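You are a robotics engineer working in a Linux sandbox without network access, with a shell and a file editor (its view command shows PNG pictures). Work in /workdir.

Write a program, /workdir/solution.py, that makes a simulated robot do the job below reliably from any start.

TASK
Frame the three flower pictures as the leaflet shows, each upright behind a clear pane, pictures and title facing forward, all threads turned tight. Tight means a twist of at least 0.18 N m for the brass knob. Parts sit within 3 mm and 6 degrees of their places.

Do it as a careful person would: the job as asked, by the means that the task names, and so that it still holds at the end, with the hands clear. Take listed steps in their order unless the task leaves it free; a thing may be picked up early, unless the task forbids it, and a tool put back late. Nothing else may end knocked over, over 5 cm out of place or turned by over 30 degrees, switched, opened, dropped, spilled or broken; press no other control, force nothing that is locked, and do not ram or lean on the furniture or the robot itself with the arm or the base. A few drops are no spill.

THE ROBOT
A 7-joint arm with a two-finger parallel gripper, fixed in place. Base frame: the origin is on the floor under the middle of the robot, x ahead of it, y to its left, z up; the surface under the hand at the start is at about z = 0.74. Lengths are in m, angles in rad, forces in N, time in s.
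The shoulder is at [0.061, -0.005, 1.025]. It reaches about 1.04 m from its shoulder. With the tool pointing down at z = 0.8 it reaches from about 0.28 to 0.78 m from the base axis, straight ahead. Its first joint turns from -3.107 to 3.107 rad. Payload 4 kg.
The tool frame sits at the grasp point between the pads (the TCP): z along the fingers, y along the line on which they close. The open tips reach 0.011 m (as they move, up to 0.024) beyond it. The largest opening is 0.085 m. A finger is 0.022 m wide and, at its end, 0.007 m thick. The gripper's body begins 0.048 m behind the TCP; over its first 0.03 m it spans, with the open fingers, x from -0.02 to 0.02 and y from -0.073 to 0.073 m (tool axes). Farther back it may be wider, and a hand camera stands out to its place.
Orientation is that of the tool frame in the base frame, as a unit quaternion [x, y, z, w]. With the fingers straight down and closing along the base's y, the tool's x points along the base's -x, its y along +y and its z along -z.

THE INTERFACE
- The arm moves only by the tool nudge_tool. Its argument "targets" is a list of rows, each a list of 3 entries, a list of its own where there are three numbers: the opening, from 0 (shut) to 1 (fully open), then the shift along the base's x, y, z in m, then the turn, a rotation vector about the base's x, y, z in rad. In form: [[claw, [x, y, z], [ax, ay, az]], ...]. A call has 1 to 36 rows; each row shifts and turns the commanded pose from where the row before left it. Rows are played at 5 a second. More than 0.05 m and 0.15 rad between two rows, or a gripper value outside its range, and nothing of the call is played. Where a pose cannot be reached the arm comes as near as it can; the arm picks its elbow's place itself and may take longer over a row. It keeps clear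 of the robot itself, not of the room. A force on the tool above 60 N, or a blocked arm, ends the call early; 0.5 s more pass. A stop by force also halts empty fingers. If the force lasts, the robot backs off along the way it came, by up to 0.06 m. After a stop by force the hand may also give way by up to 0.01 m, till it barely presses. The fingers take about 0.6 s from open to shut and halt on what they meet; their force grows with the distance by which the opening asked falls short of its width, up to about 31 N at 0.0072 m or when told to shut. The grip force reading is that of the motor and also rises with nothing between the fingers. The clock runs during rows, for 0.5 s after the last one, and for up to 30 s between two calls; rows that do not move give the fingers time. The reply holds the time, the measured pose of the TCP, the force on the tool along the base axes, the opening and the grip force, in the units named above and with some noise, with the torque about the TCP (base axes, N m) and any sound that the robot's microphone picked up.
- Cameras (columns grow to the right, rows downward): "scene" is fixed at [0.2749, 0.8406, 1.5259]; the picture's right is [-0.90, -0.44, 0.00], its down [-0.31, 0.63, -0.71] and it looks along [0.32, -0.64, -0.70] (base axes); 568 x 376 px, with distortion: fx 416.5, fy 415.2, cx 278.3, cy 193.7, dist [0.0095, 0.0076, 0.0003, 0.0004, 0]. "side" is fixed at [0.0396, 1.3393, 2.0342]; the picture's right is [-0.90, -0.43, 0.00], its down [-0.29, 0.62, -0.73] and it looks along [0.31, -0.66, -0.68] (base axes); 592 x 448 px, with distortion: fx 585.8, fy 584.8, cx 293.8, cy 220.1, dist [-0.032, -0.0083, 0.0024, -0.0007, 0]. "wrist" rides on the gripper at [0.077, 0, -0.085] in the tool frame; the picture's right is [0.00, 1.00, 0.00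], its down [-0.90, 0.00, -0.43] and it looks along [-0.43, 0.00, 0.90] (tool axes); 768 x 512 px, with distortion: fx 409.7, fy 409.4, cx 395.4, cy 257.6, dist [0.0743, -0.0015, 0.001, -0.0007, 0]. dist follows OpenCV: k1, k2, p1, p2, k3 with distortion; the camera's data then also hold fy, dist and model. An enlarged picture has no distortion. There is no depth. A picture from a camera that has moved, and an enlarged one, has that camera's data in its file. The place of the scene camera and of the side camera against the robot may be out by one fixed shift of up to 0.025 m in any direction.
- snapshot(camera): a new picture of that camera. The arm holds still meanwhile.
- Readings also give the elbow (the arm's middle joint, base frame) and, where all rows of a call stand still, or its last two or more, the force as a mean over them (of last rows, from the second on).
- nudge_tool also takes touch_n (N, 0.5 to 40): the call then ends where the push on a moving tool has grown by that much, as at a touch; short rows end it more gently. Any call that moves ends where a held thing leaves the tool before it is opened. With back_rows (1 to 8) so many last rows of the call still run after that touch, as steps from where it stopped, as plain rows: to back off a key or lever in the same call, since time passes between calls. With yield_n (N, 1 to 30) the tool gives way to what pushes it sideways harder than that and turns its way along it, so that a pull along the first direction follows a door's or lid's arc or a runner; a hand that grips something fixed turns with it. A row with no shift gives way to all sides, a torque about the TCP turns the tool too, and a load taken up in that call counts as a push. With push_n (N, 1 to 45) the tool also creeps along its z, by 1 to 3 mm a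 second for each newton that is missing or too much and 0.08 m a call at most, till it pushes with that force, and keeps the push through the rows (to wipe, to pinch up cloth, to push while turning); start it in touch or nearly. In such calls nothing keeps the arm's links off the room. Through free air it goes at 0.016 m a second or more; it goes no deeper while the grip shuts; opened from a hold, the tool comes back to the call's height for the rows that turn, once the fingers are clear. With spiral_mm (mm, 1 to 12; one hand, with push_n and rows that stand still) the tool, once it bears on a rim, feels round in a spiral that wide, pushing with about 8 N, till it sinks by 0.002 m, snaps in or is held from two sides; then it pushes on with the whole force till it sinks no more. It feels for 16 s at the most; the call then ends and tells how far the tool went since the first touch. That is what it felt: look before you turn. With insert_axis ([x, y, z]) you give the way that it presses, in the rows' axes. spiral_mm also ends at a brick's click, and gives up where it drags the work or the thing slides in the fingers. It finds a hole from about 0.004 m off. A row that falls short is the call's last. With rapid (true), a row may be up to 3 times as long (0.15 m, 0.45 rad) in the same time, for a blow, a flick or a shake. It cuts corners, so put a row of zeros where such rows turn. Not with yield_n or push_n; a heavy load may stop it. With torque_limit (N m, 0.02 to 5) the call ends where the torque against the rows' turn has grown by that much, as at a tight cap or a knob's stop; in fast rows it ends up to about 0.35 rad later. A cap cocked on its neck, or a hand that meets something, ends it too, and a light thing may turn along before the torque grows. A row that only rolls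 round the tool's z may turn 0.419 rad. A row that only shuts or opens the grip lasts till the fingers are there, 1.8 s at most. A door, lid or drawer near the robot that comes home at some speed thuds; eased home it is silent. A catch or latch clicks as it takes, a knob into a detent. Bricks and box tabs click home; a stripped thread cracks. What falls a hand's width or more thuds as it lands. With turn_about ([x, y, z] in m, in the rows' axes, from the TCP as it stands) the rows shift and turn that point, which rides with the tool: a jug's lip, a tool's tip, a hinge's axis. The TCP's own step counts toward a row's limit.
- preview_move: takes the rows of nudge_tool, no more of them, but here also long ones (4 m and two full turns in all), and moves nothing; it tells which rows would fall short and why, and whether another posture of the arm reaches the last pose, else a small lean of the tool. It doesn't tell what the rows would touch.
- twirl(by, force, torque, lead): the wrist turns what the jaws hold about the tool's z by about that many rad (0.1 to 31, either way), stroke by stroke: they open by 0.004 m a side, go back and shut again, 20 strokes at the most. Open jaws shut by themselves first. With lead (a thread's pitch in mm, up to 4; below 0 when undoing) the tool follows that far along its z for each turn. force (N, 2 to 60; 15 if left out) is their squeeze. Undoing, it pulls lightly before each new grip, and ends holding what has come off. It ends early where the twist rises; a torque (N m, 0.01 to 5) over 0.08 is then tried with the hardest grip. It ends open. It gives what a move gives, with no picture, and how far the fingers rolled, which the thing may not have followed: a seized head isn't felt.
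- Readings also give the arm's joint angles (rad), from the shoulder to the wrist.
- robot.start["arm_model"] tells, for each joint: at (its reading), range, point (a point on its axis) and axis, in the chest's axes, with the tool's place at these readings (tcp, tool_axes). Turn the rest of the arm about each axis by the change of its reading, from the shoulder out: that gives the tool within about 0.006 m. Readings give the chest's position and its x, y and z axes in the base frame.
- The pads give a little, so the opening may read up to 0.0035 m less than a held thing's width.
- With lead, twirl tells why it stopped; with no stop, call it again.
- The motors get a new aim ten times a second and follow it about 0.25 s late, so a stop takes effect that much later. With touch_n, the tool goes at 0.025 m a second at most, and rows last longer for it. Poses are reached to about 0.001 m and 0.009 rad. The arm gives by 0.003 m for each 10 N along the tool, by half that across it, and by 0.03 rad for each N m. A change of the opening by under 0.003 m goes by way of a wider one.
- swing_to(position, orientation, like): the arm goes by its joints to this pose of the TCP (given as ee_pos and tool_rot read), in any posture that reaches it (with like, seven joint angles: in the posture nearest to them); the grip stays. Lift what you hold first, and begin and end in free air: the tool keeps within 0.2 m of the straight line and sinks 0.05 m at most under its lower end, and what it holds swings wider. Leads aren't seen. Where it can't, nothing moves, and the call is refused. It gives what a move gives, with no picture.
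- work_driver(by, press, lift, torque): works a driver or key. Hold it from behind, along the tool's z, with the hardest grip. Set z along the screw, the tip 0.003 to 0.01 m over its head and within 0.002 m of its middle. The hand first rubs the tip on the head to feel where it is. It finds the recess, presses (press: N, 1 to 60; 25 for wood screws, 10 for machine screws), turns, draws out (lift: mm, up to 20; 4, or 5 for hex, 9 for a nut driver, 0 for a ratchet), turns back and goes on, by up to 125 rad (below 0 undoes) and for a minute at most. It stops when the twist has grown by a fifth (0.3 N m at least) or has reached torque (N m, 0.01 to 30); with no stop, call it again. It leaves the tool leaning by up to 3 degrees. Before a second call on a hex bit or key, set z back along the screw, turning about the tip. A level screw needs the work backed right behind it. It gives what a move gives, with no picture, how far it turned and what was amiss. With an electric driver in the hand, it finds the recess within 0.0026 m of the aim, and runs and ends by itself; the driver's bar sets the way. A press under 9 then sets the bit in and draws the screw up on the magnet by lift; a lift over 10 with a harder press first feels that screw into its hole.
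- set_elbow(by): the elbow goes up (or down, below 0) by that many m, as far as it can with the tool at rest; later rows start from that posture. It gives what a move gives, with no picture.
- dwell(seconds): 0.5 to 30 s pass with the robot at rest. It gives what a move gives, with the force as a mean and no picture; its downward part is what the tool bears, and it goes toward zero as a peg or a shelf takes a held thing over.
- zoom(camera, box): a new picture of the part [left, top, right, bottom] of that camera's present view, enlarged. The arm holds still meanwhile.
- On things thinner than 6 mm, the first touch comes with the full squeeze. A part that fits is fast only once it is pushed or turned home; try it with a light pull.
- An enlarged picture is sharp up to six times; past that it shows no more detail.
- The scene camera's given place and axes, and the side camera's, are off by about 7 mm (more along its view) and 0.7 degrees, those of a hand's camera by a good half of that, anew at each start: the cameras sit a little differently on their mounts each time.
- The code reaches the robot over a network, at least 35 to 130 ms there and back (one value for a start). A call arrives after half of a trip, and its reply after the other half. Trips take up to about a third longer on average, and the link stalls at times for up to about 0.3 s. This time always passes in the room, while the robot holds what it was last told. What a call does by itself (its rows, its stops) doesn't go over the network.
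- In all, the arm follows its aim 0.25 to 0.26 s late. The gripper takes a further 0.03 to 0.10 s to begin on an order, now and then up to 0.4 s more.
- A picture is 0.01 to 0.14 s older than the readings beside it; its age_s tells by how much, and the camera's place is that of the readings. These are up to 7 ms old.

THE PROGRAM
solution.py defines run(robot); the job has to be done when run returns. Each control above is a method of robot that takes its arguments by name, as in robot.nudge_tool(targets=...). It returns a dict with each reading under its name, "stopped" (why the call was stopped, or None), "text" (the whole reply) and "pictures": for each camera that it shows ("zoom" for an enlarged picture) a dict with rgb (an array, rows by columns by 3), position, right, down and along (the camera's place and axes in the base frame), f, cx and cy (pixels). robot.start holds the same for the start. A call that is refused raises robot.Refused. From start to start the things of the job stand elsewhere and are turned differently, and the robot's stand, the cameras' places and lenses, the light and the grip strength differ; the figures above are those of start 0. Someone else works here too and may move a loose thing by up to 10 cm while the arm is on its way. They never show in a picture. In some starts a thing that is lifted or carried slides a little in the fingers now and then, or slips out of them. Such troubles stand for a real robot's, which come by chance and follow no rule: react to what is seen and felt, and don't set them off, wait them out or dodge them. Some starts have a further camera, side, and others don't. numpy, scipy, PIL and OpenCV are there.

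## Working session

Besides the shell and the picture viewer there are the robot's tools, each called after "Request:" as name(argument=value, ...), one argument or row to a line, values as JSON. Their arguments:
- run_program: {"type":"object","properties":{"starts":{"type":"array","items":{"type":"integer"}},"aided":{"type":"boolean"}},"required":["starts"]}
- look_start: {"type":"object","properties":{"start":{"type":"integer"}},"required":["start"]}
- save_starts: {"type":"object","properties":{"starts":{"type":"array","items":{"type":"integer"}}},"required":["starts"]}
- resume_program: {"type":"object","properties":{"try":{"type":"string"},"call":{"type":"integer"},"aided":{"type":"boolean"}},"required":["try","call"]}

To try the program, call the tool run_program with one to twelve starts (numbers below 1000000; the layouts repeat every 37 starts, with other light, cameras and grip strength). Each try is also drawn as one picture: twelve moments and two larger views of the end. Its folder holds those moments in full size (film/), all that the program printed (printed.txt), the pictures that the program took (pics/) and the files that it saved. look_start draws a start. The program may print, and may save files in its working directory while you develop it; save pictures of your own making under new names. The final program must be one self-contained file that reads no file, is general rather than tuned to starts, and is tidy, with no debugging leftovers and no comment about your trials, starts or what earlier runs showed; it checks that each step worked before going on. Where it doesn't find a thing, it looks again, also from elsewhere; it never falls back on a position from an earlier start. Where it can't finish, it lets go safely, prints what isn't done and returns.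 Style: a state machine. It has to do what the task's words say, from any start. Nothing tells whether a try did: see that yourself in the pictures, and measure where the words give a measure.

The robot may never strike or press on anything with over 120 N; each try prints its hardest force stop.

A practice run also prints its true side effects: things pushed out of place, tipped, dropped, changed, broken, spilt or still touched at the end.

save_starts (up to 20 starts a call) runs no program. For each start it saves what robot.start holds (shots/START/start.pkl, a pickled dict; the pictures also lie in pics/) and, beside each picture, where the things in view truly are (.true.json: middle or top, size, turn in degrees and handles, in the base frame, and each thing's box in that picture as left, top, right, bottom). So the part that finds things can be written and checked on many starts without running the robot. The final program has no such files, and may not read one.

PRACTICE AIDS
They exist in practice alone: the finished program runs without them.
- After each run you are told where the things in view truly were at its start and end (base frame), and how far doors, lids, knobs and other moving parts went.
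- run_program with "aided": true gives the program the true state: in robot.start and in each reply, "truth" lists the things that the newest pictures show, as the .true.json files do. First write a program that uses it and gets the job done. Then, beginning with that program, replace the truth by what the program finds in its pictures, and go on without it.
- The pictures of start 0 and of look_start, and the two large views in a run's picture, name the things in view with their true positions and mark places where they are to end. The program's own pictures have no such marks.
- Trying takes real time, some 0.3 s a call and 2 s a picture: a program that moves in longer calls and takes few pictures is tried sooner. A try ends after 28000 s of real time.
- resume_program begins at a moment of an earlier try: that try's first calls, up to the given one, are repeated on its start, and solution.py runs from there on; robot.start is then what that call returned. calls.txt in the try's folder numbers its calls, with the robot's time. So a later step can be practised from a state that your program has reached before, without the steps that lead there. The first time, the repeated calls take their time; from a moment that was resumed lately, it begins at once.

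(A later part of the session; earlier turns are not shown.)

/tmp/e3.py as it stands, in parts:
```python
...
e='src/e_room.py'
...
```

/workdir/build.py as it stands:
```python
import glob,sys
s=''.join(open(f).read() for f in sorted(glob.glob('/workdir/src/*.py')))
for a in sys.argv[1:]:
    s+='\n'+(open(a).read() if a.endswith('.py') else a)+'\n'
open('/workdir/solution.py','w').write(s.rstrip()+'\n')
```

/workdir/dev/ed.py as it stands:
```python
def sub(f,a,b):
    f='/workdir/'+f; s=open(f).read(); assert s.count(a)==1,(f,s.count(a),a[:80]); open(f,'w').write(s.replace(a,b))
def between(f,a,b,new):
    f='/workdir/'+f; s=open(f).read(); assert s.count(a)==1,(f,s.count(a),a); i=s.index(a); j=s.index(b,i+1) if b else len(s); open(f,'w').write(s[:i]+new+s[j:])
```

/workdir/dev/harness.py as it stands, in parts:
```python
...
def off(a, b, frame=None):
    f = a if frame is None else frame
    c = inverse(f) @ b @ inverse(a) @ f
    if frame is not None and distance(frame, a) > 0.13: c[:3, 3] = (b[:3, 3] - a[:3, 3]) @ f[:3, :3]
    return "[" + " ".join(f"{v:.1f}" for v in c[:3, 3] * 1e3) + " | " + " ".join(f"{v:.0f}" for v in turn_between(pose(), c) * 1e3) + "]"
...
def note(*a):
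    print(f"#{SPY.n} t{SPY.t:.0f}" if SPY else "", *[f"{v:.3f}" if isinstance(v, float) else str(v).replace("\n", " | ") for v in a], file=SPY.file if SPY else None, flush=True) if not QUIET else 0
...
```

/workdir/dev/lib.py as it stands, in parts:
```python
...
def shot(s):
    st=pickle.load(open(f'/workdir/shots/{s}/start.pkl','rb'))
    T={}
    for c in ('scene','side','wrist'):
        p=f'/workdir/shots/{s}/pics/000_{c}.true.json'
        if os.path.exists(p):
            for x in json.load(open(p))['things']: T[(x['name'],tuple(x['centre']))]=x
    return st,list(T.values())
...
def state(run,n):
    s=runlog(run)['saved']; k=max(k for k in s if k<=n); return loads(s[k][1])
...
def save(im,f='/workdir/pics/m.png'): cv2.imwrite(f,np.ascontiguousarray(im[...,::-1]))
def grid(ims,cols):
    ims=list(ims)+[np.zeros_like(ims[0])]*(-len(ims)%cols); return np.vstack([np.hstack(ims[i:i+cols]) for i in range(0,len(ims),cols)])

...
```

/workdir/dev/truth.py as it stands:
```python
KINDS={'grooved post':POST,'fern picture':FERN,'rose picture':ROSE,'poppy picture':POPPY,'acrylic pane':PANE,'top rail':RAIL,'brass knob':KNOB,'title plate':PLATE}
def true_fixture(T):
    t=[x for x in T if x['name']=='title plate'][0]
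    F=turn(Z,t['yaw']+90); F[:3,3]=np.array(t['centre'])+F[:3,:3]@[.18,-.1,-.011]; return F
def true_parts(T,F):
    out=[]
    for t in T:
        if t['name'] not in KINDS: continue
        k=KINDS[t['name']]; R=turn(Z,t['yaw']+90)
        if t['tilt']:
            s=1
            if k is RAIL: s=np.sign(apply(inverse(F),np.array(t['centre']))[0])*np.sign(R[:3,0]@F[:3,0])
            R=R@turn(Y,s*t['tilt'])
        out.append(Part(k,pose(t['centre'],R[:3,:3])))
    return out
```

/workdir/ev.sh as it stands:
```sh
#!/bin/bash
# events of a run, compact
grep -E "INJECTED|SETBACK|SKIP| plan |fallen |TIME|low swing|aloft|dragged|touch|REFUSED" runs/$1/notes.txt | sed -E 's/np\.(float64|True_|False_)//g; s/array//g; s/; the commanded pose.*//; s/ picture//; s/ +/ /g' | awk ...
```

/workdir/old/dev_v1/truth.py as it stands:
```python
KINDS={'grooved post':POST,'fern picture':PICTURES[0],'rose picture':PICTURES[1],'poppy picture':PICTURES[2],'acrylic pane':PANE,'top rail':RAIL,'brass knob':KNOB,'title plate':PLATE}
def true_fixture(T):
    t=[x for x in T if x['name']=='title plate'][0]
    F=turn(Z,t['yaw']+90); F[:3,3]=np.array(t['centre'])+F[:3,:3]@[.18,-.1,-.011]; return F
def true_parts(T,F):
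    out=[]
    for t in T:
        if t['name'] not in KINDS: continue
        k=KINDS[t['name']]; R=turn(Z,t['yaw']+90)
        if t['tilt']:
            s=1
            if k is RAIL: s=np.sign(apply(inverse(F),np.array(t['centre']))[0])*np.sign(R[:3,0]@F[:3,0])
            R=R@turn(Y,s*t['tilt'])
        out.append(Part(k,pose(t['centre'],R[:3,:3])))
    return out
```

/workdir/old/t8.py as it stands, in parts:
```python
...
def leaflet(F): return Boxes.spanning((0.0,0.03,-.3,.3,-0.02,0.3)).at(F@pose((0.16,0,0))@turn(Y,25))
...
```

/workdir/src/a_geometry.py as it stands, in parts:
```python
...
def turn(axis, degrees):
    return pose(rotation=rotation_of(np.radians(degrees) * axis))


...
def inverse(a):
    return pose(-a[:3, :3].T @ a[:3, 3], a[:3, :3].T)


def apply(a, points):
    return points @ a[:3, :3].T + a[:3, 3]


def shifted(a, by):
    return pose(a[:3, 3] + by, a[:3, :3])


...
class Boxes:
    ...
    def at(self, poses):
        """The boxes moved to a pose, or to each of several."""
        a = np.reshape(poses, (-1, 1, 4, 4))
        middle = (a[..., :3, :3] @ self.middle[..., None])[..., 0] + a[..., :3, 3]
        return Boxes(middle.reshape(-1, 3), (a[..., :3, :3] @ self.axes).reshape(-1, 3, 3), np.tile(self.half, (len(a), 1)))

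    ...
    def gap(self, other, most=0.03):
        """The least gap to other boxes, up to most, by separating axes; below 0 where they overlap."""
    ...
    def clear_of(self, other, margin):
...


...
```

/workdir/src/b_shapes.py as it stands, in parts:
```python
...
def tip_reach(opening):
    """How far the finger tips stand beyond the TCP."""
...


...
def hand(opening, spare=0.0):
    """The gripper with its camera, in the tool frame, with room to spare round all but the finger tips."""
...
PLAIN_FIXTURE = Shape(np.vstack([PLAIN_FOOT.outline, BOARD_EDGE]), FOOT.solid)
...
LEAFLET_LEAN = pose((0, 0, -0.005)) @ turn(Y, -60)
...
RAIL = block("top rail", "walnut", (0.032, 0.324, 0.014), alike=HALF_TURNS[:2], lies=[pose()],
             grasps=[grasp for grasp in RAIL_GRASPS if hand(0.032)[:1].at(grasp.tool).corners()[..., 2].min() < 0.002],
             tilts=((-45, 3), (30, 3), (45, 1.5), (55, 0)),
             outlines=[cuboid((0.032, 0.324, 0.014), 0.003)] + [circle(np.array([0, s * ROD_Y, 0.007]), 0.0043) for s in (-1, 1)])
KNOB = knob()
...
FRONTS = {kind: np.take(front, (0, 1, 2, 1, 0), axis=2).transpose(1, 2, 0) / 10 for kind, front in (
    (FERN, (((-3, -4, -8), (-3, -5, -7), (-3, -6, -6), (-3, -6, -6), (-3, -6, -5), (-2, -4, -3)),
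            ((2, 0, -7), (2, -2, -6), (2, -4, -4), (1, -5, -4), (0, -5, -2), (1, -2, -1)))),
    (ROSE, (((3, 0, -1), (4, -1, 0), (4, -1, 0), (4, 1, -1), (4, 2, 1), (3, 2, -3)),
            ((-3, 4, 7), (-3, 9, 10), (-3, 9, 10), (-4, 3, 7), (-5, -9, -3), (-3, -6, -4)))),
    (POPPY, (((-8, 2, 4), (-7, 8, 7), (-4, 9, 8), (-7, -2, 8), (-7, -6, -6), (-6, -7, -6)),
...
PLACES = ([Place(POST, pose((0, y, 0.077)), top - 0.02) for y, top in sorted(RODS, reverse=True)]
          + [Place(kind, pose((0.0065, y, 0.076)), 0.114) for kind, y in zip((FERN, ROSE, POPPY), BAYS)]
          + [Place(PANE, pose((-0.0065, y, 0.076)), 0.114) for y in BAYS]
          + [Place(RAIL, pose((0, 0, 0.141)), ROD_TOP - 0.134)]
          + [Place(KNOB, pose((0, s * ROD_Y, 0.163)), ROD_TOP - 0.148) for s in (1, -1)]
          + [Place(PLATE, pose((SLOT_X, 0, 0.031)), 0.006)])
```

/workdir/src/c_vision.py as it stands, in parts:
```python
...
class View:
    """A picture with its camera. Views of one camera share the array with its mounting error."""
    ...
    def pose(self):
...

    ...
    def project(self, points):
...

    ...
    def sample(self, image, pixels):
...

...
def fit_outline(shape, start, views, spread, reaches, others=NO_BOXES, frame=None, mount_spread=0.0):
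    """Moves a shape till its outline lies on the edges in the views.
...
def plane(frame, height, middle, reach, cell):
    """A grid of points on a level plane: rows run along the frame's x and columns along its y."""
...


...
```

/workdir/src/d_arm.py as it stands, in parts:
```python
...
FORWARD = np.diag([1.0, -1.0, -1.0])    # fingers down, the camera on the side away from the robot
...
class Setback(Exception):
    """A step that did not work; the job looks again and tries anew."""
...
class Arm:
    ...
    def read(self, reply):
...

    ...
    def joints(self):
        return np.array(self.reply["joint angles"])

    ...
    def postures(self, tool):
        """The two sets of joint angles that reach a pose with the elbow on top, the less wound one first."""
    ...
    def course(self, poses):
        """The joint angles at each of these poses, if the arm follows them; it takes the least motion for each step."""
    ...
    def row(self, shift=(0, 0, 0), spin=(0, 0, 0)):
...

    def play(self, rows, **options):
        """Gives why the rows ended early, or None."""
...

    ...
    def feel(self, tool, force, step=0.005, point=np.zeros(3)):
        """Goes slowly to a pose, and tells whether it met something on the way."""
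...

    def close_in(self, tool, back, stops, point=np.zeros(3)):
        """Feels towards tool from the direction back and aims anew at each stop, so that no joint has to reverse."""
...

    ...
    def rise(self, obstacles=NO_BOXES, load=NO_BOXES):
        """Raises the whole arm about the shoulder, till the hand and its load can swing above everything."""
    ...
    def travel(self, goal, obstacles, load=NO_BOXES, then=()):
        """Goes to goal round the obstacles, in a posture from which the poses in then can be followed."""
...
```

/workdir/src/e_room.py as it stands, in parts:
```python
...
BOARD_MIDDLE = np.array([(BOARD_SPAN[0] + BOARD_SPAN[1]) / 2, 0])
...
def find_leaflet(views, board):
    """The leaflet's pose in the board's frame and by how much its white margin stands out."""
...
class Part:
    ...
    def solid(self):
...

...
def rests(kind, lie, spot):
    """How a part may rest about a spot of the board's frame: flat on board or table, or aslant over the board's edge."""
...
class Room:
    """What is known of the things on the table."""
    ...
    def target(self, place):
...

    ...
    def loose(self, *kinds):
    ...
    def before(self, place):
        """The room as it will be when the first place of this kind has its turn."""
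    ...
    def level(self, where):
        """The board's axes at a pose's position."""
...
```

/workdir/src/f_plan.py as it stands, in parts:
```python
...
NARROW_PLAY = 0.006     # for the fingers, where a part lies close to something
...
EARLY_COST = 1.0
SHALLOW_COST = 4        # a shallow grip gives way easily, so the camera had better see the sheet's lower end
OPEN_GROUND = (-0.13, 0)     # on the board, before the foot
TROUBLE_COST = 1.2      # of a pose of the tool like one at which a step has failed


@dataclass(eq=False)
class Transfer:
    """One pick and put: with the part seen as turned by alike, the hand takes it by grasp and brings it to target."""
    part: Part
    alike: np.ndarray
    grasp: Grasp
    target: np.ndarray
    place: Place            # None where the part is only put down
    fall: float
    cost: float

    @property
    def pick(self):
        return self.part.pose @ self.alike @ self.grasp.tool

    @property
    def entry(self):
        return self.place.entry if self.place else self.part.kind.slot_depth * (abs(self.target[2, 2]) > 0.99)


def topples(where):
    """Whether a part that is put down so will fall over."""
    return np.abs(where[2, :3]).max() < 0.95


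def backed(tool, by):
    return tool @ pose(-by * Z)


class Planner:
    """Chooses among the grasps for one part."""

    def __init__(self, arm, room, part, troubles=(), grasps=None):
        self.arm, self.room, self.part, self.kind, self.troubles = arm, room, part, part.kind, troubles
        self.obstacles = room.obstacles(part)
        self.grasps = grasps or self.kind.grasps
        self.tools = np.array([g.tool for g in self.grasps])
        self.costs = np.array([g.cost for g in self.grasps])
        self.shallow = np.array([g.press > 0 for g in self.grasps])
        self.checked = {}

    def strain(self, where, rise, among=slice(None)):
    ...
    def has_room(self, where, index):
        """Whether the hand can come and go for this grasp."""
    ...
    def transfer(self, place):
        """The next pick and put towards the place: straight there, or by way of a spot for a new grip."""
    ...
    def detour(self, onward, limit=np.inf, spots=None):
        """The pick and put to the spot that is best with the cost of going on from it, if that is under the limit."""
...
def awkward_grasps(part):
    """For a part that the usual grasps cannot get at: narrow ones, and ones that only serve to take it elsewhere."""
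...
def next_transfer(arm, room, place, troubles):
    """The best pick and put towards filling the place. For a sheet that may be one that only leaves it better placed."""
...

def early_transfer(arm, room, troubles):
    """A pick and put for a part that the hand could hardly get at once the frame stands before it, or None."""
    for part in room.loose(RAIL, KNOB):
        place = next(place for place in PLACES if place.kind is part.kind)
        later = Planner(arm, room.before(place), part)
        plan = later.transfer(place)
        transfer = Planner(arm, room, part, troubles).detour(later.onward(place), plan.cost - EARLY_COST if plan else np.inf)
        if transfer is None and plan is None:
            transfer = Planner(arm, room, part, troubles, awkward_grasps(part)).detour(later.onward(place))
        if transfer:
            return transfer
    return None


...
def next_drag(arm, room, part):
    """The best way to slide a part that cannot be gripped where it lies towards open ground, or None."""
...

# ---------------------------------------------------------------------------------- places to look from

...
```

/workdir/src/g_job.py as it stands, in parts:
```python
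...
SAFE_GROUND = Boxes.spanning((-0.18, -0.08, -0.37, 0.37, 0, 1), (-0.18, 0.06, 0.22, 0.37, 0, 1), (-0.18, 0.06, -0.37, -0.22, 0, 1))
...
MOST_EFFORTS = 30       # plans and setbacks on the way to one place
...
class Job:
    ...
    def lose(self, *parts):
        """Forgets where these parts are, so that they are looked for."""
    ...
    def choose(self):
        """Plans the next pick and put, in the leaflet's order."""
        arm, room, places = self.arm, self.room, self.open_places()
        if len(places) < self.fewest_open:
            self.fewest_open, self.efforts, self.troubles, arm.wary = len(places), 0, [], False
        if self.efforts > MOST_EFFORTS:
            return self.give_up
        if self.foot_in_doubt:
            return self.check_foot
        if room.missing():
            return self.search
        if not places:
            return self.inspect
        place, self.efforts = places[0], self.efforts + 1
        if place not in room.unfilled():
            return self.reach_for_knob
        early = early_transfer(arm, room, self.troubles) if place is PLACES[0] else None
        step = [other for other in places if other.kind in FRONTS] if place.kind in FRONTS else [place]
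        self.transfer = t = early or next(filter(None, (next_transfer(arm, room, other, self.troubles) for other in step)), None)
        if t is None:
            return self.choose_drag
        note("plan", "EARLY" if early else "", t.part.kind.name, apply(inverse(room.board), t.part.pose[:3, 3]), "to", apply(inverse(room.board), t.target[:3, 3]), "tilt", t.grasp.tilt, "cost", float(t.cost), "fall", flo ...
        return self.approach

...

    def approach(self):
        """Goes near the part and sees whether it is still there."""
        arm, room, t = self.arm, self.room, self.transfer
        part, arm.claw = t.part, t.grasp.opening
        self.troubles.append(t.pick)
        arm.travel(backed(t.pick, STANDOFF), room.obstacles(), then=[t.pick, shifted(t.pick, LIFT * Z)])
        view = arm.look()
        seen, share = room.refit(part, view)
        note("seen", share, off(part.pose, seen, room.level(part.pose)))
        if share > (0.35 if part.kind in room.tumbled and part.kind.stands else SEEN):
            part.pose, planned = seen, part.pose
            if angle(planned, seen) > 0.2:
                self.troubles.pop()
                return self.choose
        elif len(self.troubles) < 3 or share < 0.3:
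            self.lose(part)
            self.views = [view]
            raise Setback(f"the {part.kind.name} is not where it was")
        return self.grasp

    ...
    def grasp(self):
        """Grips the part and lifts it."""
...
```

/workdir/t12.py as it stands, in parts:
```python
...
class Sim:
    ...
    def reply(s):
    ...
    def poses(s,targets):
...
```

```bash
cd /workdir && cat > t59.py <<'E'
exec(open('dev/lib.py').read())
QUIET=1
S=state('021_start13',351); r=S['room']
for p in r.parts:
    b=inverse(r.board)@p.pose
    if p.kind.stands or not p.place: print(p.kind.name,b[:3,3].round(3),b[:3,0].round(2),b[:3,2].round(2),bool(p.place),p.unread)
E
python t59.py; (python t16.py 0 1 2 3 4 5 6 7 8 9 | cut -c1-260) & (python t16.py 10 11 12 13 14 15 16 17 18 19 | cut -c1-260); wait
```

```text
title plate [-0.18   0.1    0.011] [1.   0.   0.03] [-0.03  0.    1.  ] False False
poppy picture [0.04  0.26  0.056] [1. 0. 0.] [-0.  0.  1.] False False
rose picture [-0.18   0.27   0.056] [1. 0. 0.] [-0.  0.  1.] False False
pane [-0.04  -0.291  0.056] [ 1. -0. -0.] [ 0. -0.  1.] False False
pane [ 0.07  -0.29   0.056] [ 1.  0. -0.] [ 0. -0.  1.] False False
pane [ 0.016 -0.291  0.056] [ 1.   -0.   -0.03] [0.03 0.   1.  ] False False
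top rail [-0.105 -0.     0.007] [ 1. -0.  0.] [ 0. -0.  1.] False False
knob [ 0.06  -0.204  0.015] [0.98 0.21 0.  ] [ 0. -0.  1.] False False
knob [-0.049  0.225  0.015] [0.99 0.12 0.  ] [ 0. -0.  1.] False False
fern picture [0.036 0.261 0.07 ] [-1.    0.01 -0.06] [-0.06  0.02  1.  ] False True
10 32s post70/0.4 post75/1.1 r:post90/1.7 post0/0.2 r:post95/1.7 post0/0.2 pict60/0.4 pict25/0.4 pict15/0.6 pane20/0.6 pane25/0.4 pane25/0.6 rail55/1.1 knob0/0.0 knob0/0.0 plat45/1.7
11 20s E:rail15/3.5[[ 1.    -0.     0.   ] [ 0.     0.259 -0.966] [ 0.069 -0.069  0.027]]N[-0.128 -0.016] post70/0.4 post75/1.1 post80/1.2 r:post80/1.5 post55/0.0 pict60/0.4 pict60/0.2 pict60/0.4 pane20/0.6 pane15/0.4 pane60/0.4 rail55/0.4 knob15/1.1 knob0/0.0
12 32s E:railinf/7.6[[ 0.986  0.052  0.156] [ 0.06   0.77  -0.635] [ 0.101  0.211  0.029]][-0.128  0.011] post70/0.4 post75/1.1 r:post95/1.5 post55/0.0 r:post80/1.7 post10/0.2 pict60/0.4 pict60/0.2 pict60/0.4 pane15/0.6 pane15/0.4 pane25/0.6 rail55/0.4 knob10/
13 28s post70/0.4 post75/1.1 post80/1.2 r:post80/1.5 post55/0.0 pict60/0.4 pict60/0.2 pict60/0.4 pane20/0.6 pane15/0.4 pane60/0.4 r:rail-10/1.9 rail55/0.4 knob15/1.1 knob0/0.0 plat60/0.9
14 38s post70/0.4 post75/1.1 r:post90/1.7 post0/0.2 r:post80/1.6 post55/0.1 pict60/0.4 pict60/0.2 pict25/0.6 pane25/0.6 pane15/0.4 pane25/0.6 rail55/0.8 knob5/0.3 knob0/0.0 plat55/1.1
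15 37s post70/0.4 post75/1.1 r:post90/1.5 post60/0.0 r:post80/1.7 post10/0.2 pict60/0.4 pict60/0.2 pict60/0.4 pane15/0.6 pane15/0.4 pane25/0.6 rail50/0.9 knob10/0.6 knob0/0.0 plat60/0.9
16 42s post70/0.4 post75/1.1 r:post90/1.7 post15/0.2 r:post80/1.7 post15/0.2 pict60/0.4 pict60/0.2 pict25/0.6 pane20/0.6 pane25/0.4 pane25/0.6 NONE top rail[array([0.12 , 0.026, 0.003])] knob5/0.1 knob0/0.2 plat55/0.9
17 47s post70/0.4 post75/1.1 r:post80/1.7 post15/0.2 r:post80/1.7 post15/0.2 pict60/0.4 pict60/0.2 pict25/0.6 pane20/0.6 pane25/0.4 pane25/0.6 r:rail-15/1.9 rail55/0.4 knob5/0.1 knob-10/0.3 plat55/0.9
18 38s post70/0.4 post75/1.1 r:post90/1.7 post0/0.2 r:post95/1.7 post0/0.2 pict60/0.4 pict25/0.4 pict15/0.6 pane20/0.6 pane25/0.4 pane25/0.6 r:rail-15/1.9 rail55/0.4 knob0/0.0 knob0/0.0 plat45/1.7
19 28s post70/0.4 post75/1.1 post80/1.2 r:post80/1.7 post10/0.2 pict60/0.4 pict60/0.2 pict55/0.6 pane25/0.6 pane15/0.4 pane25/0.6 NONE top rail[array([-0.249,  0.143, -0.005])] knob10/0.3 knob0/0.0 plat60/0.9
0 24s post70/0.4 post75/1.1 post80/1.2 r:post80/1.5 post55/0.0 pict60/0.4 pict60/0.2 pict60/0.4 pane20/0.6 pane15/0.4 pane60/0.4 r:rail-10/1.9 rail55/0.4 knob15/1.1 knob10/0.8 plat60/0.9
1 40s post70/0.4 post75/1.1 r:post90/1.7 post15/0.2 r:post90/1.7 post5/0.2 pict60/0.4 pict20/0.4 pict15/0.6 pane20/0.6 pane20/0.4 pane20/0.6 rail55/0.4 knob0/0.0 knob-10/0.7 plat40/1.9
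2 37s post70/0.4 post75/1.1 r:post80/1.7 post15/0.2 r:post80/1.7 post15/0.2 pict60/0.4 pict60/0.2 pict25/0.6 pane20/0.6 pane25/0.4 pane25/0.6 rail55/0.4 knob5/0.1 knob0/0.0 plat55/0.9
3 28s post70/0.4 post75/1.1 post80/1.2 r:post80/1.5 post55/0.0 pict60/0.4 pict60/0.2 pict60/0.4 pane20/0.6 pane15/0.4 pane60/0.4 r:rail-10/1.9 rail55/0.4 knob15/1.1 knob0/0.0 plat60/0.9
4 29s post70/0.4 post75/1.1 post80/1.2 r:post80/1.7 post10/0.2 pict60/0.6 pict60/0.2 pict60/0.4 pane20/0.6 pane25/0.4 pane15/0.6 rail55/1.1 knob15/0.9 knob5/0.2 plat60/0.9
5 25s post70/0.6 post65/0.9 post65/1.0 post65/1.2 pict60/0.4 pict60/0.2 pict60/0.4 pane25/0.6 pane60/0.2 pane60/0.4 r:rail-10/1.9 rail55/0.4 knob20/1.5 knob5/0.5 plat60/0.9
6 52s post70/0.4 post75/1.1 r:post95/1.7 post15/0.2 r:post80/1.7 post15/0.2 pict60/0.4 pict60/0.2 pict25/0.6 pane20/0.6 pane25/0.4 pane25/0.6 r:rail-15/1.9 rail55/0.4 knob5/0.1 knob0/0.0 plat55/0.9
7 25s E:rail20/3.4[[ 1.    -0.017  0.   ] [ 0.006  0.342 -0.94 ] [ 0.074  0.104  0.031]][-0.124 -0.009] post70/0.9 post75/1.1 post80/1.2 r:post80/1.7 post60/0.0 pict60/0.6 pict60/0.2 pict60/0.4 pane20/0.6 pane25/0.4 pane15/0.6 rail55/0.4 knob15/0.9 knob0/0.0 p
8 44s post70/0.4 post75/1.1 r:post80/1.7 post15/0.2 r:post80/1.7 post15/0.2 pict60/0.4 pict60/0.2 pict25/0.6 pane20/0.6 pane25/0.4 pane25/0.6 r:rail-15/2.0 rail55/0.4 knob5/0.1 knob-10/0.3 plat55/0.9
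9 35s post70/0.4 post75/1.1 post80/1.6 r:post90/1.5 post55/0.0 pict60/0.4 pict60/0.2 pict55/0.6 pane25/0.6 pane15/0.4 pane20/0.6 r:rail-15/1.9 rail55/0.4 knob10/0.3 knob0/0.0 plat60/0.9
```

```bash
cd /workdir && ls runs | tail -30 | tr '\n' ' '; echo; for r in runs/022_*; do echo $r $(grep -hE "Stopped|The frame" $r/printed.txt | cut -c1-160) $(grep -c SETBACK $r/notes.txt) $(tail -1 $r/notes.txt | cut -c1-12); done; ./ev.sh 022_start16 0 99999 130 | grep -vE "plan (fern|rose|poppy|pane)" | head -30; echo; ./ev.sh 022_start19 0 99999 130 | grep -vE "plan (fern|rose|poppy|pane)" | head -20
```

```text
020_start2 020_start3 020_start5 020_start8 021_start0 021_start1 021_start10 021_start13 021_start14 021_start15 021_start2 021_start3 021_start5 021_start8 022_start11 022_start12 022_start16 022_start17 022_start18 022_start19 022_start4 022_start6 023_start0 023_start1 023_start12 023_start16 023_start19 023_start2 023_start5 023_start7 
runs/022_start11 The frame is built. 5 #633 t1189 i
runs/022_start12 Stopped: there is no way to take the poppy picture. Not done: poppy picture, pane, pane, pane, top rail, knob, knob, title plate 20 #568 t1362 =
runs/022_start16 Stopped: not found: top rail. Not done: top rail, knob, knob, title plate 4 #471 t965 ==
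runs/022_start17 The frame is built. 1 #577 t1058 i
runs/022_start18 The frame is built. 3 #655 t1232 i
runs/022_start19 The frame is built. 4 #699 t1232 i
runs/022_start4 The frame is built. 0 #728 t1166 i
runs/022_start6 The frame is built. 7 #766 t1457 i
#92 t214 REFUSED swing_to it found no way there; nothing moved
#92 t214 REFUSED swing_to it found no way there; nothing moved
#93 t216 REFUSED swing_to it found no way there; nothing moved
#236 t474 SETBACK in verify the rose is not where it was put
#261 t529 SETBACK in approach the poppy is not where it was
#303 t609 SETBACK in approach the pane is not where it was
#380 t742 plan top rail [0.12 0.026 0.003] to [-0.202 -0.222 0.007] tilt inf cost 11.293 fall 0.000 0.006
#394 t786 SETBACK in carry the arm was stopped in row 10: the held thing left the tool

#288 t581 plan top rail [-0.249 0.143 -0.005] to [-0.202 -0.24 0.007] tilt -5 cost 3.122 fall 0.000 0.016
#299 t599 SETBACK in grasp the fingers missed the top rail
#307 t611 plan top rail [-0.248 0.143 -0.005] to [-0.202 -0.24 0.007] tilt -5 cost 3.482 fall 0.000 0.016
#318 t630 SETBACK in grasp the fingers missed the top rail
#327 t643 plan top rail [-0.248 0.143 -0.005] to [-0.202 -0.24 0.007] tilt -5 cost 3.482 fall 0.000 0.016
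#338 t662 SETBACK in grasp the fingers missed the top rail
#346 t677 plan top rail [-0.248 0.144 -0.005] to [-0.202 -0.222 0.007] tilt 5 cost 3.658 fall 0.000 0.016
#358 t703 SETBACK in carry the arm was stopped in row 32: the held thing left the tool
#366 t718 plan top rail [-0.246 -0.201 -0.001] to [-0. 0. 0.141] tilt 55 cost 1.053 fall 0.000 0.016
#387 t765 plan knob [-0.157 -0.126 0.015] to [0. 0.144 0.163] tilt 10 cost 0.300 fall 0.000 0.016
#523 t974 plan knob [ 0.088 -0.068 0.015] to [-0. -0.144 0.163] tilt 0 cost 0.000 fall 0.000 0.016
#674 t1195 plan title plate [-0.18 0.1 0.011] to [-0.038 0. 0.031] tilt 60 cost 0.900 fall 0.000 0.016
```

```bash
cd /workdir && cat > t60.py <<'E'
exec(open('dev/lib.py').read())
QUIET=1
class R: pass
ims=[]
for s in (16,19):
    st,T=shot(s); r=R(); r.start=st; arm=Arm(r); F=true_fixture(T)
    vs=[View(st['pictures']['scene'],np.zeros(6))]
    room=Room(F,find_leaflet(vs,F)[1]); room.parts=true_parts(T,F)
    p=room.loose(RAIL)[0]; b=inverse(F)@p.pose; print(s,b[:3].round(3), 'leaflet',room.leaflet[:3,3])
    print([ (x['name'],x['centre'],x.get('size'),x.get('turn')) for x in T if 'rail' in x['name']])
    u=vs[0].project(p.pose[:3,3][None])[0]; x0,y0=int(np.clip(u[0]-120,0,vs[0].size[0]-240)),int(np.clip(u[1]-90,0,vs[0].size[1]-180))
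    ims.append(cv2.resize(vs[0].rgb[y0:y0+180,x0:x0+240],None,fx=3,fy=3,interpolation=cv2.INTER_CUBIC))
    for it in range(4):
        t0=time.time(); e=early_transfer(arm,room,[])
        if e: print('early',e.grasp.tilt,e.cost); break
        t=next_transfer(arm,room,PLACES[10],[]); print('now:',t and (t.grasp.tilt,t.cost,t.place is not None))
        d=next_drag(arm,room,p); print('drag',d and (d.shift@F[:3,:3]).round(3),time.time()-t0)
        if not d: break
        p.pose=shifted(p.pose,d.shift)
save(grid(ims,2))
E
python t60.py
```

```text
16 [[ 0.891 -0.017  0.454  0.12 ]
 [ 0.016  1.     0.008  0.026]
 [-0.454  0.     0.891  0.003]] leaflet [ 0.16   0.066 -0.005]
[('top rail', [0.685, 0.301, 0.755], [0.324, 0.032, 0.014], None)]
now: None
drag [-0.005 -0.03   0.   ] 10.331339836120605
now: None
drag [-0.005 -0.03   0.   ] 13.005518674850464
now: None
drag [0.005 0.03  0.   ] 11.29352355003357
now: None
drag [-0.005 -0.03   0.   ] 10.751075983047485
19 [[ 1.    -0.017  0.    -0.249]
 [ 0.017  1.     0.     0.143]
 [ 0.     0.     1.    -0.005]] leaflet [ 0.166 -0.006 -0.005]
[('top rail', [0.316, 0.468, 0.747], [0.324, 0.032, 0.014], None)]
now: None
drag [ 0.026 -0.148  0.   ] 13.391207456588745
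now: None
drag [0.015 0.026 0.   ] 14.928077220916748
now: None
drag [ 0.005 -0.03   0.   ] 14.09896206855774
now: None
drag [-0.03  0.    0.  ] 12.685887336730957
```

View /workdir/pics/m.png

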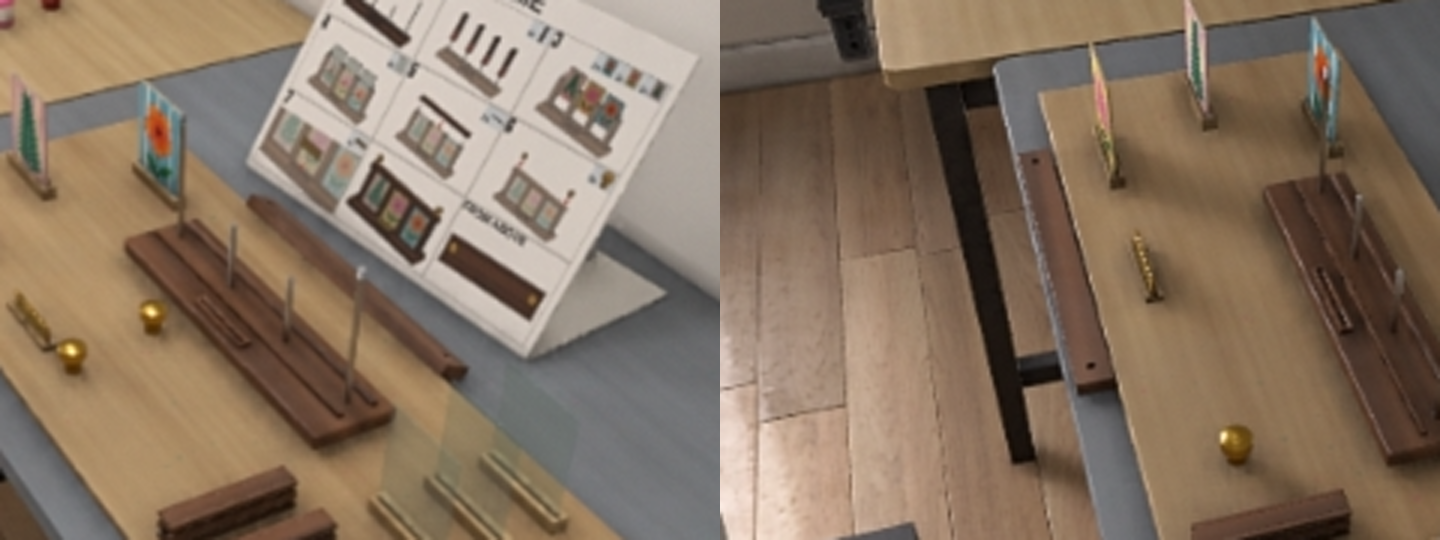

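```bash
cd /workdir && cat > t61.py <<'E'
exec(open('dev/lib.py').read())
ims=[]
for s in (0,1,2,3,5,7,11,12,16,19):
    st,T=shot(s); F=true_fixture(T); v=View(st['pictures']['scene'],np.zeros(6))
    F2,_=fit_outline(PLAIN_FIXTURE,F,[v],[0.02]*3+[.01,.01,.03],[.012,.008,.006,.004,.003])
    P=plane(F2,-0.012,(0.0,0),(.36,.56),.003)[::-1,::-1]
    im=v.sample(v.rgb,v.project(P.reshape(-1,3)).reshape(*P.shape[:2],2)).copy()
    for x in (-.27,):
        r=int(round((.36-x)/.003)); im[r,::4]=(255,0,0)
    for y in (-.45,.45):
        c=int(round((.56-y)/.003)); im[::4,c]=(255,0,0)
    cv2.putText(im,str(s),(4,18),0,.6,(255,255,0),2); ims.append(im)
save(grid(ims,4))
E
python t61.py
```

```text
(no output)
```

View /workdir/pics/m.png

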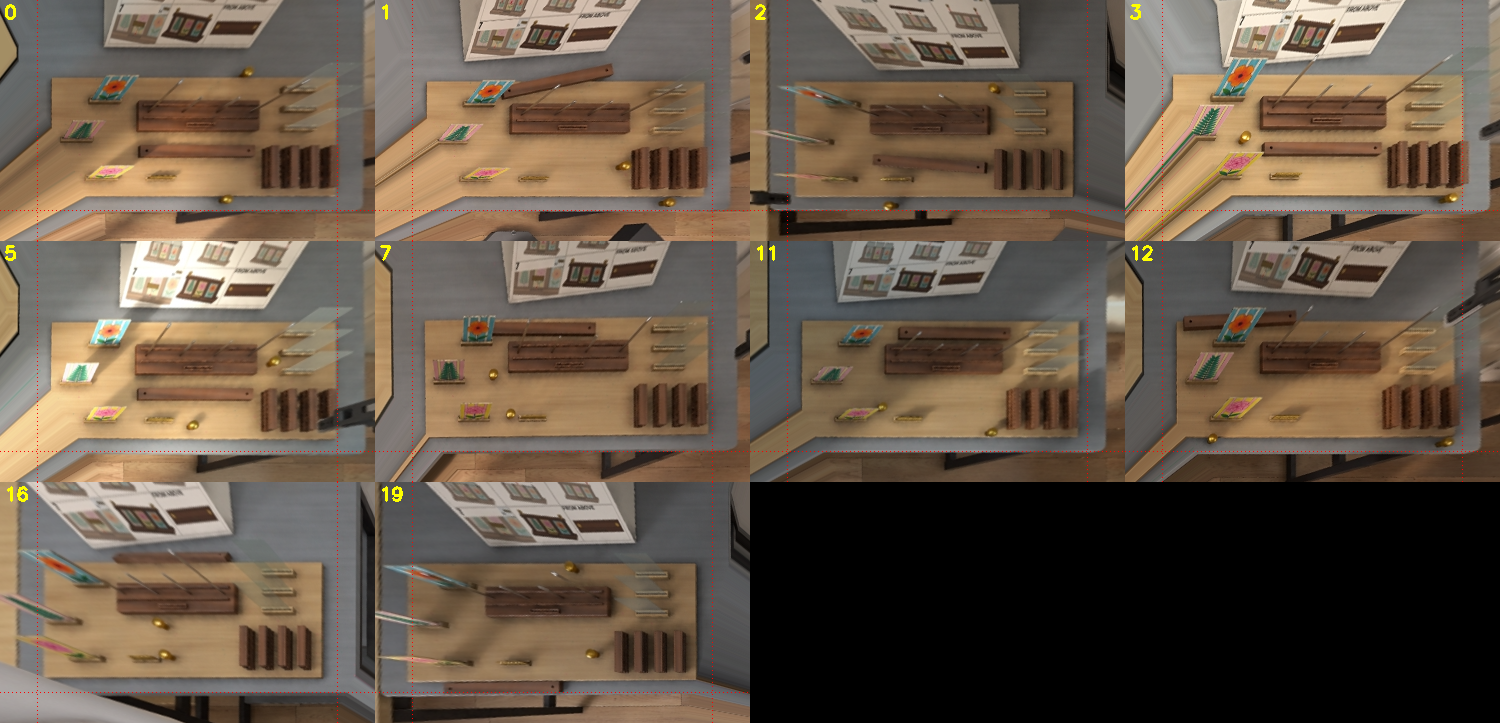

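```bash
cd /workdir && cp -r src old/src_024pre && cat > /tmp/e1.py <<'E'
exec(open('/workdir/dev/ed.py').read())
f='/workdir/src/f_plan.py'
s=open(f).read()
a=s.index('def early_transfer('); b=s.index('# ---------------------------------------------------------------------------------- places to look from')
s=s[:a]+'''@dataclass(eq=False)
class Drag:
    """The shut fingers bear on a lying part with the tool at this pose, and slide it by the shift."""
    part: Part
    tool: np.ndarray
    shift: np.ndarray


def cramp_of(arm, room, rail):
    """A function that tells how cramped a grasp from above would be after a shift of the rail."""
    usual = [grasp for grasp in RAIL.grasps if grasp.tilt == 0 and grasp.cost < 0.3]
    planner = Planner(arm, room, rail, grasps=usual + [replace(grasp, play=NARROW_PLAY) for grasp in usual])
    now = inverse(room.board) @ rail.pose
    heading = turn(Z, np.degrees(np.arctan2(-now[0, 1], now[1, 1])))

    def cramp(shift):
        spot = shifted(heading, (now[:3, 3] + shift @ room.board[:3, :3]) * (1, 1, 0))
        return next((3 * (grasp.play == NARROW_PLAY) for rest in rests(RAIL, pose(), spot)[:1]
                     for index, grasp in enumerate(planner.grasps) if planner.has_room(room.board @ rest, index)), 10)
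    return cramp


def next_drag(arm, room, part):
    """The best way to slide a part that cannot be gripped where it lies towards open ground, or None."""
    obstacles, things, axis = room.obstacles(part), room.things(part), np.abs(part.pose[2, :3]).argmax()
    up = part.pose[:3, axis] * np.sign(part.pose[2, axis])
    top, tip = part.pose[:3, 3] + part.kind.size[axis] / 2 * up, pose(-tip_reach(0) * Z)
    tools = np.array([shifted(turn(Z, bearing) @ turn(Y, -tilt) @ pose(rotation=FORWARD) @ tip, top + (0.002 + tilt / 5000) * Z)
                      for bearing in range(0, 360, 15) for tilt in (0, 20, 35, 50)])
    lengths, cramp, options = (0.03, 0.045, 0.06, 0.1, 0.15), None, []
    if part.kind is RAIL:
        lengths, cramp = (0.004, 0.007, 0.01, 0.013, 0.02, *lengths), cramp_of(arm, room, part)
    for length, bearing in itertools.product(lengths, range(0, 360, 18)):
        shift = room.board[:3, :3] @ apply(turn(Z, bearing), length * X)
        climb = max(-(up @ shift) / up[2], 0) * Z
        way = part.kind.solid.at([shifted(part.pose, s * (shift + climb) + 0.002 * Z) for s in np.linspace(0.2, 1, 9)])
        spot = apply(inverse(room.board), part.pose[:3, 3] + shift)[:2]
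        if way.clear_of(things, min(part.solid.gap(things), 0.004) - 0.001) and np.all(np.abs(spot - BOARD_MIDDLE) < TABLE_TOP):
            blocked = not way.clear_of(obstacles, min(part.solid.gap(obstacles), 0) - 0.002)
            cost = 10 * blocked + cramp(shift) + 20 * length if cramp else 3 * blocked + room.random.uniform(0, 1)
            options.append((cost + 25 * np.linalg.norm(spot - OPEN_GROUND), shift))
    for _, shift in sorted(options, key=lambda option: option[0]):
        strains = arm.strain(tools) + arm.strain(pose(shift) @ tools) + arm.strain(pose(0.05 * Z) @ tools)
        for tool in tools[np.argsort(strains)[:np.isfinite(strains).sum()]]:
            way = [shifted(tool, s * shift + rise * Z) for s in np.linspace(0, 1, 6) for rise in (0.003, 0.05)]
            if hand(0.0, 0.003).at(way).clear_of(obstacles, 0.001):
                return Drag(part, tool, shift)
    return None


def early_move(arm, room, troubles):
    """A transfer or a drag for a part that the hand could hardly get at once the frame stands before it, or None."""
    for part in room.loose(RAIL, KNOB):
        place = next(place for place in PLACES if place.kind is part.kind)
        later = Planner(arm, room.before(place), part)
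        plan, onward = later.transfer(place), later.onward(place)
        move = Planner(arm, room, part, troubles).detour(onward, plan.cost - EARLY_COST if plan else np.inf)
        if move is None and plan is None:
            move = Planner(arm, room, part, troubles, awkward_grasps(part)).detour(onward) \\
                or part.kind is RAIL and next_drag(arm, room, part)
        if move:
            return move
    return None


def next_move(arm, room, places, troubles):
    """The transfer or drag that best serves the first of the open places, or None. The pictures may go in any order."""
    kind = places[0].kind
    step = [place for place in places if place.kind in FRONTS] if kind in FRONTS else places[:1]
    transfers = (next_transfer(arm, room, place, troubles) for place in step)
    drags = (next_drag(arm, room, part) for part in room.loose(kind) if kind is not KNOB)
    return next(filter(None, itertools.chain(transfers, drags)), None)


'''+s[b:]
s=s.replace('''OPEN_GROUND = (-0.13, 0)     # on the board, before the foot
''','''OPEN_GROUND = (-0.13, 0)    # on the board, before the foot
TABLE_TOP = (0.2005, 0.42)  # how far from the board's middle a part's middle is still well on the table
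''')
open(f,'w').write(s)
f='/workdir/src/g_job.py'
s=open(f).read()
a=s.index('        early = early_transfer('); b=s.index('    def approach(self):')
s=s[:a]+'''        move = place is PLACES[0] and self.efforts < MOST_EFFORTS / 2 and early_move(arm, room, self.troubles) \\
            or next_move(arm, room, places, self.troubles)
        if move is None:
            self.lose(*room.loose(place.kind))
            raise Setback(f"there is no way to take the {place.kind.name}")
        if isinstance(move, Drag):
            self.drag = move
            note("plan DRAG", move.part.kind.name, apply(inverse(room.board), move.part.pose[:3, 3]), move.shift @ room.board[:3, :3], move.tool[:3, 2])
            return self.slide
        self.transfer = t = move
        note("plan", t.part.kind.name, apply(inverse(room.board), t.part.pose[:3, 3]), "to", apply(inverse(room.board), t.target[:3, 3]), "tilt", t.grasp.tilt, "cost", float(t.cost), "fall", float(t.fall), t.grasp.play)
        return self.approach

    def slide(self):
        """Bears on the part with the finger tips and slides it; where it has got to is then seen anew."""
        arm, room, drag = self.arm, self.room, self.drag
        arm.claw = 0.0
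        arm.travel(shifted(drag.tool, 0.05 * Z), room.obstacles(), then=[drag.tool, shifted(drag.tool, drag.shift)])
        self.lose(drag.part)
        if arm.close_in(drag.tool, Z, (0.025, 0.008)) or arm.feel(shifted(drag.tool, -0.02 * Z), 2, 0.002):
            note("touch", off(drag.tool, arm.pose, room.level(drag.tool)))
            end = arm.pose[:3, 3] + drag.shift
            for share in (0.7, 1):
                rows = arm.rows([shifted(arm.pose, share * (end - arm.pose[:3, 3]) * (1, 1, 0))], 0.004)
                if arm.play([arm.row()] * 2 + rows, push_n=5, insert_axis=[0, 0, -1]):
                    break
            note("dragged", off(drag.tool, arm.pose, room.level(drag.tool)), arm.reply["wrist_force"], arm.reply["stopped"])
            self.focus = self.focus + drag.shift / 2
        arm.move(shifted(arm.pose, 0.05 * Z), step=0.025)
        return self.choose

'''+s[b:]
open(f,'w').write(s)
E
python /tmp/e1.py && sed -i 's/early_transfer/early_move/g' dev/run2.py t16.py t60.py && cat > t60.py <<'E'
exec(open('dev/lib.py').read())
QUIET=1
class R: pass
for s in map(int,sys.argv[1:]):
    st,T=shot(s); r=R(); r.start=st; arm=Arm(r); F=true_fixture(T)
    vs=[View(st['pictures']['scene'],np.zeros(6))]
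    room=Room(F,find_leaflet(vs,F)[1]); room.parts=true_parts(T,F)
    p=room.loose(RAIL)[0]
    for it in range(4):
        t0=time.time(); e=early_move(arm,room,[]); b=inverse(F)@p.pose
        if not isinstance(e,Drag): print(s,'early',e and (e.grasp.tilt,e.cost,e.grasp.play,(inverse(F)@e.pick)[:3,3]),time.time()-t0); break
        print(s,b[:3,3],'drag',(e.shift@F[:3,:3]).round(3),(inverse(F)@e.tool)[:3,1:3].T.round(2).tolist(),time.time()-t0)
        spot=shifted(turn(Z,np.degrees(np.arctan2(-b[0,1],b[1,1]))),(b[:3,3]+e.shift@F[:3,:3])*(1,1,0)); p.pose=F@rests(RAIL,pose(),spot)[0]
E
python t60.py 16 & python t60.py 19; wait; grep -rh "dragged\|touch" runs/023_*/notes.txt | cut -c1-150 | head -12
```

```text
16 [0.12  0.026 0.003] drag [-0.043 -0.014  0.   ] [[0.0, -1.0, 0.0], [0.34, 0.0, -0.94]] 4.028836011886597
16 early (20, np.float64(2.941922018500595), 0.016, array([0.077, 0.035, 0.031])) 2.672790050506592
19 [-0.249  0.143 -0.005] drag [-0.009 -0.029  0.   ] [[0.0, -1.0, 0.0], [0.0, 0.0, -1.0]] 4.7821204662323
19 early (25, np.float64(3.850818822961003), 0.006, array([-0.258,  0.125,  0.022])) 5.320926904678345
#604 t1867 touch [0.6 -0.2 -16.0 | -1 3 -4]
#605 t1870 dragged [28.9 9.9 -18.7 | -1 3 -4] [-0.2, -0.2, 0.8] None
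#163 t371 touch [-1.0 0.8 -5.6 | 4 3 3]
#164 t374 dragged [-46.8 38.6 -11.9 | 4 -1 3] [0.7, -0.1, 3.6] None
#243 t600 touch [0.4 -0.6 0.9 | 1 2 -2]
#244 t603 dragged [-5.3 29.5 -3.3 | 1 3 -2] [1.2, 0.6, -0.3] None
#519 t1482 touch [0.6 1.1 -2.8 | -7 -3 1]
#520 t1484 dragged [-14.2 -24.4 -2.5 | 1 -10 3] [0.9, 0.7, 4.4] None
#541 t1541 touch [0.5 0.2 -2.1 | -1 2 -3]
#542 t1544 dragged [15.5 25.0 -3.7 | -2 -1 -5] [-0.6, -1.7, 4.5] None
#563 t1589 touch [0.5 -0.6 -2.3 | -4 -1 -2]
#564 t1592 dragged [-14.0 -24.4 -2.4 | -0 -5 -0] [0.4, 0.5, 4.6] None
```

```bash
cd /workdir && sed -i 's/cramp(shift) + 20 \* length/cramp(shift) + 28 * length/' src/f_plan.py && cat > t62.py <<'E'
exec(open('dev/lib.py').read())
QUIET=1
class R: pass
s=12; st,T=shot(s); r=R(); r.start=st; arm=Arm(r); F=true_fixture(T)
room=Room(F,pose((.2,0,0))@LEAFLET_LEAN); room.parts=true_parts(T,F); arm.safe_ground=SAFE_GROUND.at(F)
def put(tool):
    arm.pose=tool; arm.reply=dict(arm.reply); arm.reply['joint angles']=arm.postures(tool)[0]
for place in (PLACES[0],PLACES[4],PLACES[6]):
    t=next_transfer(arm,room,place,[]); put(shifted(t.pick,.03*Z)); arm.claw=0; arm.opening=t.grasp.width
    load=t.part.kind.solid.at(inverse(t.grasp.tool)); goal=shifted(t.target,(t.entry+.02)*Z)@t.grasp.tool
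    t0=time.time()
    for j in [arm.course([goal])[0],*arm.postures(goal)]:
        c,ps,way=arm.way(goal,j,room.obstacles(t.part),load); print(place.kind.name,round(c,2),len(way),len(way) and apply(inverse(F),way[::3,:3,3])[:,:2].round(2).tolist())
    print(time.time()-t0)
    arm.go=lambda poses: put(poses[-1]); arm.rise(room.obstacles(t.part),load); print(arm.pose[:3,3])
E
python t62.py; python t60.py 16 & python t60.py 19; wait
```

```text
post 0.65 35 [[-0.12, -0.21], [-0.16, -0.2], [-0.18, -0.2], [-0.18, -0.2], [-0.17, -0.18], [-0.15, -0.16], [-0.12, -0.13], [-0.09, -0.08], [-0.08, -0.02], [-0.06, 0.04], [-0.05, 0.09], [-0.03, 0.13]]
post 0.44 29 [[-0.12, -0.2], [-0.15, -0.17], [-0.15, -0.11], [-0.12, -0.03], [-0.1, 0.05], [-0.07, 0.1], [-0.07, 0.13], [-0.06, 0.13], [-0.06, 0.12], [-0.03, 0.14]]
post 0.65 25 [[-0.13, -0.21], [-0.18, -0.21], [-0.2, -0.22], [-0.19, -0.22], [-0.15, -0.18], [-0.11, -0.1], [-0.08, -0.01], [-0.06, 0.08], [-0.02, 0.14]]
0.22850775718688965
[0.579 0.021 1.184]
fern picture 0.34 16 [[-0.07, 0.34], [-0.05, 0.31], [-0.02, 0.25], [-0.0, 0.18], [0.0, 0.12], [0.0, 0.1]]
fern picture 0.73 31 [[-0.08, 0.34], [-0.09, 0.33], [-0.12, 0.33], [-0.16, 0.35], [-0.18, 0.38], [-0.15, 0.4], [-0.09, 0.37], [-0.03, 0.29], [-0.0, 0.2], [0.0, 0.12], [0.0, 0.1]]
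fern picture 0.33 16 [[-0.07, 0.34], [-0.05, 0.31], [-0.02, 0.25], [-0.0, 0.18], [0.0, 0.12], [0.0, 0.1]]
0.19447565078735352
[0.581 0.556 1.218]
poppy picture 0.63 21 [[0.04, 0.26], [0.05, 0.23], [0.07, 0.17], [0.08, 0.09], [0.06, 0.01], [0.03, -0.05], [0.01, -0.09]]
poppy picture 0.71 27 [[0.02, 0.25], [-0.02, 0.21], [-0.06, 0.17], [-0.11, 0.14], [-0.12, 0.12], [-0.11, 0.09], [-0.08, 0.03], [-0.05, -0.04], [-0.02, -0.09]]
poppy picture 0.62 20 [[0.04, 0.26], [0.05, 0.22], [0.07, 0.16], [0.08, 0.08], [0.06, -0.0], [0.03, -0.06], [0.0, -0.09]]
0.13882660865783691
[0.698 0.483 1.174]
19 [-0.249  0.143 -0.005] drag [-0.01  -0.003  0.   ] [[0.0, -1.0, 0.0], [0.0, 0.0, -1.0]] 4.241486072540283
19 early (20, np.float64(3.9166021478454796), 0.006, array([-0.259,  0.149,  0.022])) 5.163490533828735
16 [0.12  0.026 0.003] drag [-0.007  0.     0.   ] [[0.0, -1.0, 0.0], [0.34, 0.0, -0.94]] 2.6564841270446777
16 early None 9.84751582145691
```

```bash
cd /workdir && sed -i 's/cramp(shift) + 28 \* length/cramp(shift) + 24 * length/' src/f_plan.py && (python t60.py 16 & python t60.py 19; wait) && python build.py dev/truth.py dev/harness.py LIMIT=2400 dev/run2.py
```

```text
19 [-0.249  0.143 -0.005] drag [-0.01  -0.003  0.   ] [[0.0, -1.0, 0.0], [0.0, 0.0, -1.0]] 4.338025093078613
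19 early (20, np.float64(3.9166021478454796), 0.006, array([-0.259,  0.149,  0.022])) 5.907026529312134
16 [0.12  0.026 0.003] drag [-0.03  0.    0.  ] [[0.0, -1.0, 0.0], [0.34, 0.0, -0.94]] 1.6611647605895996
16 early None 8.973772287368774
```

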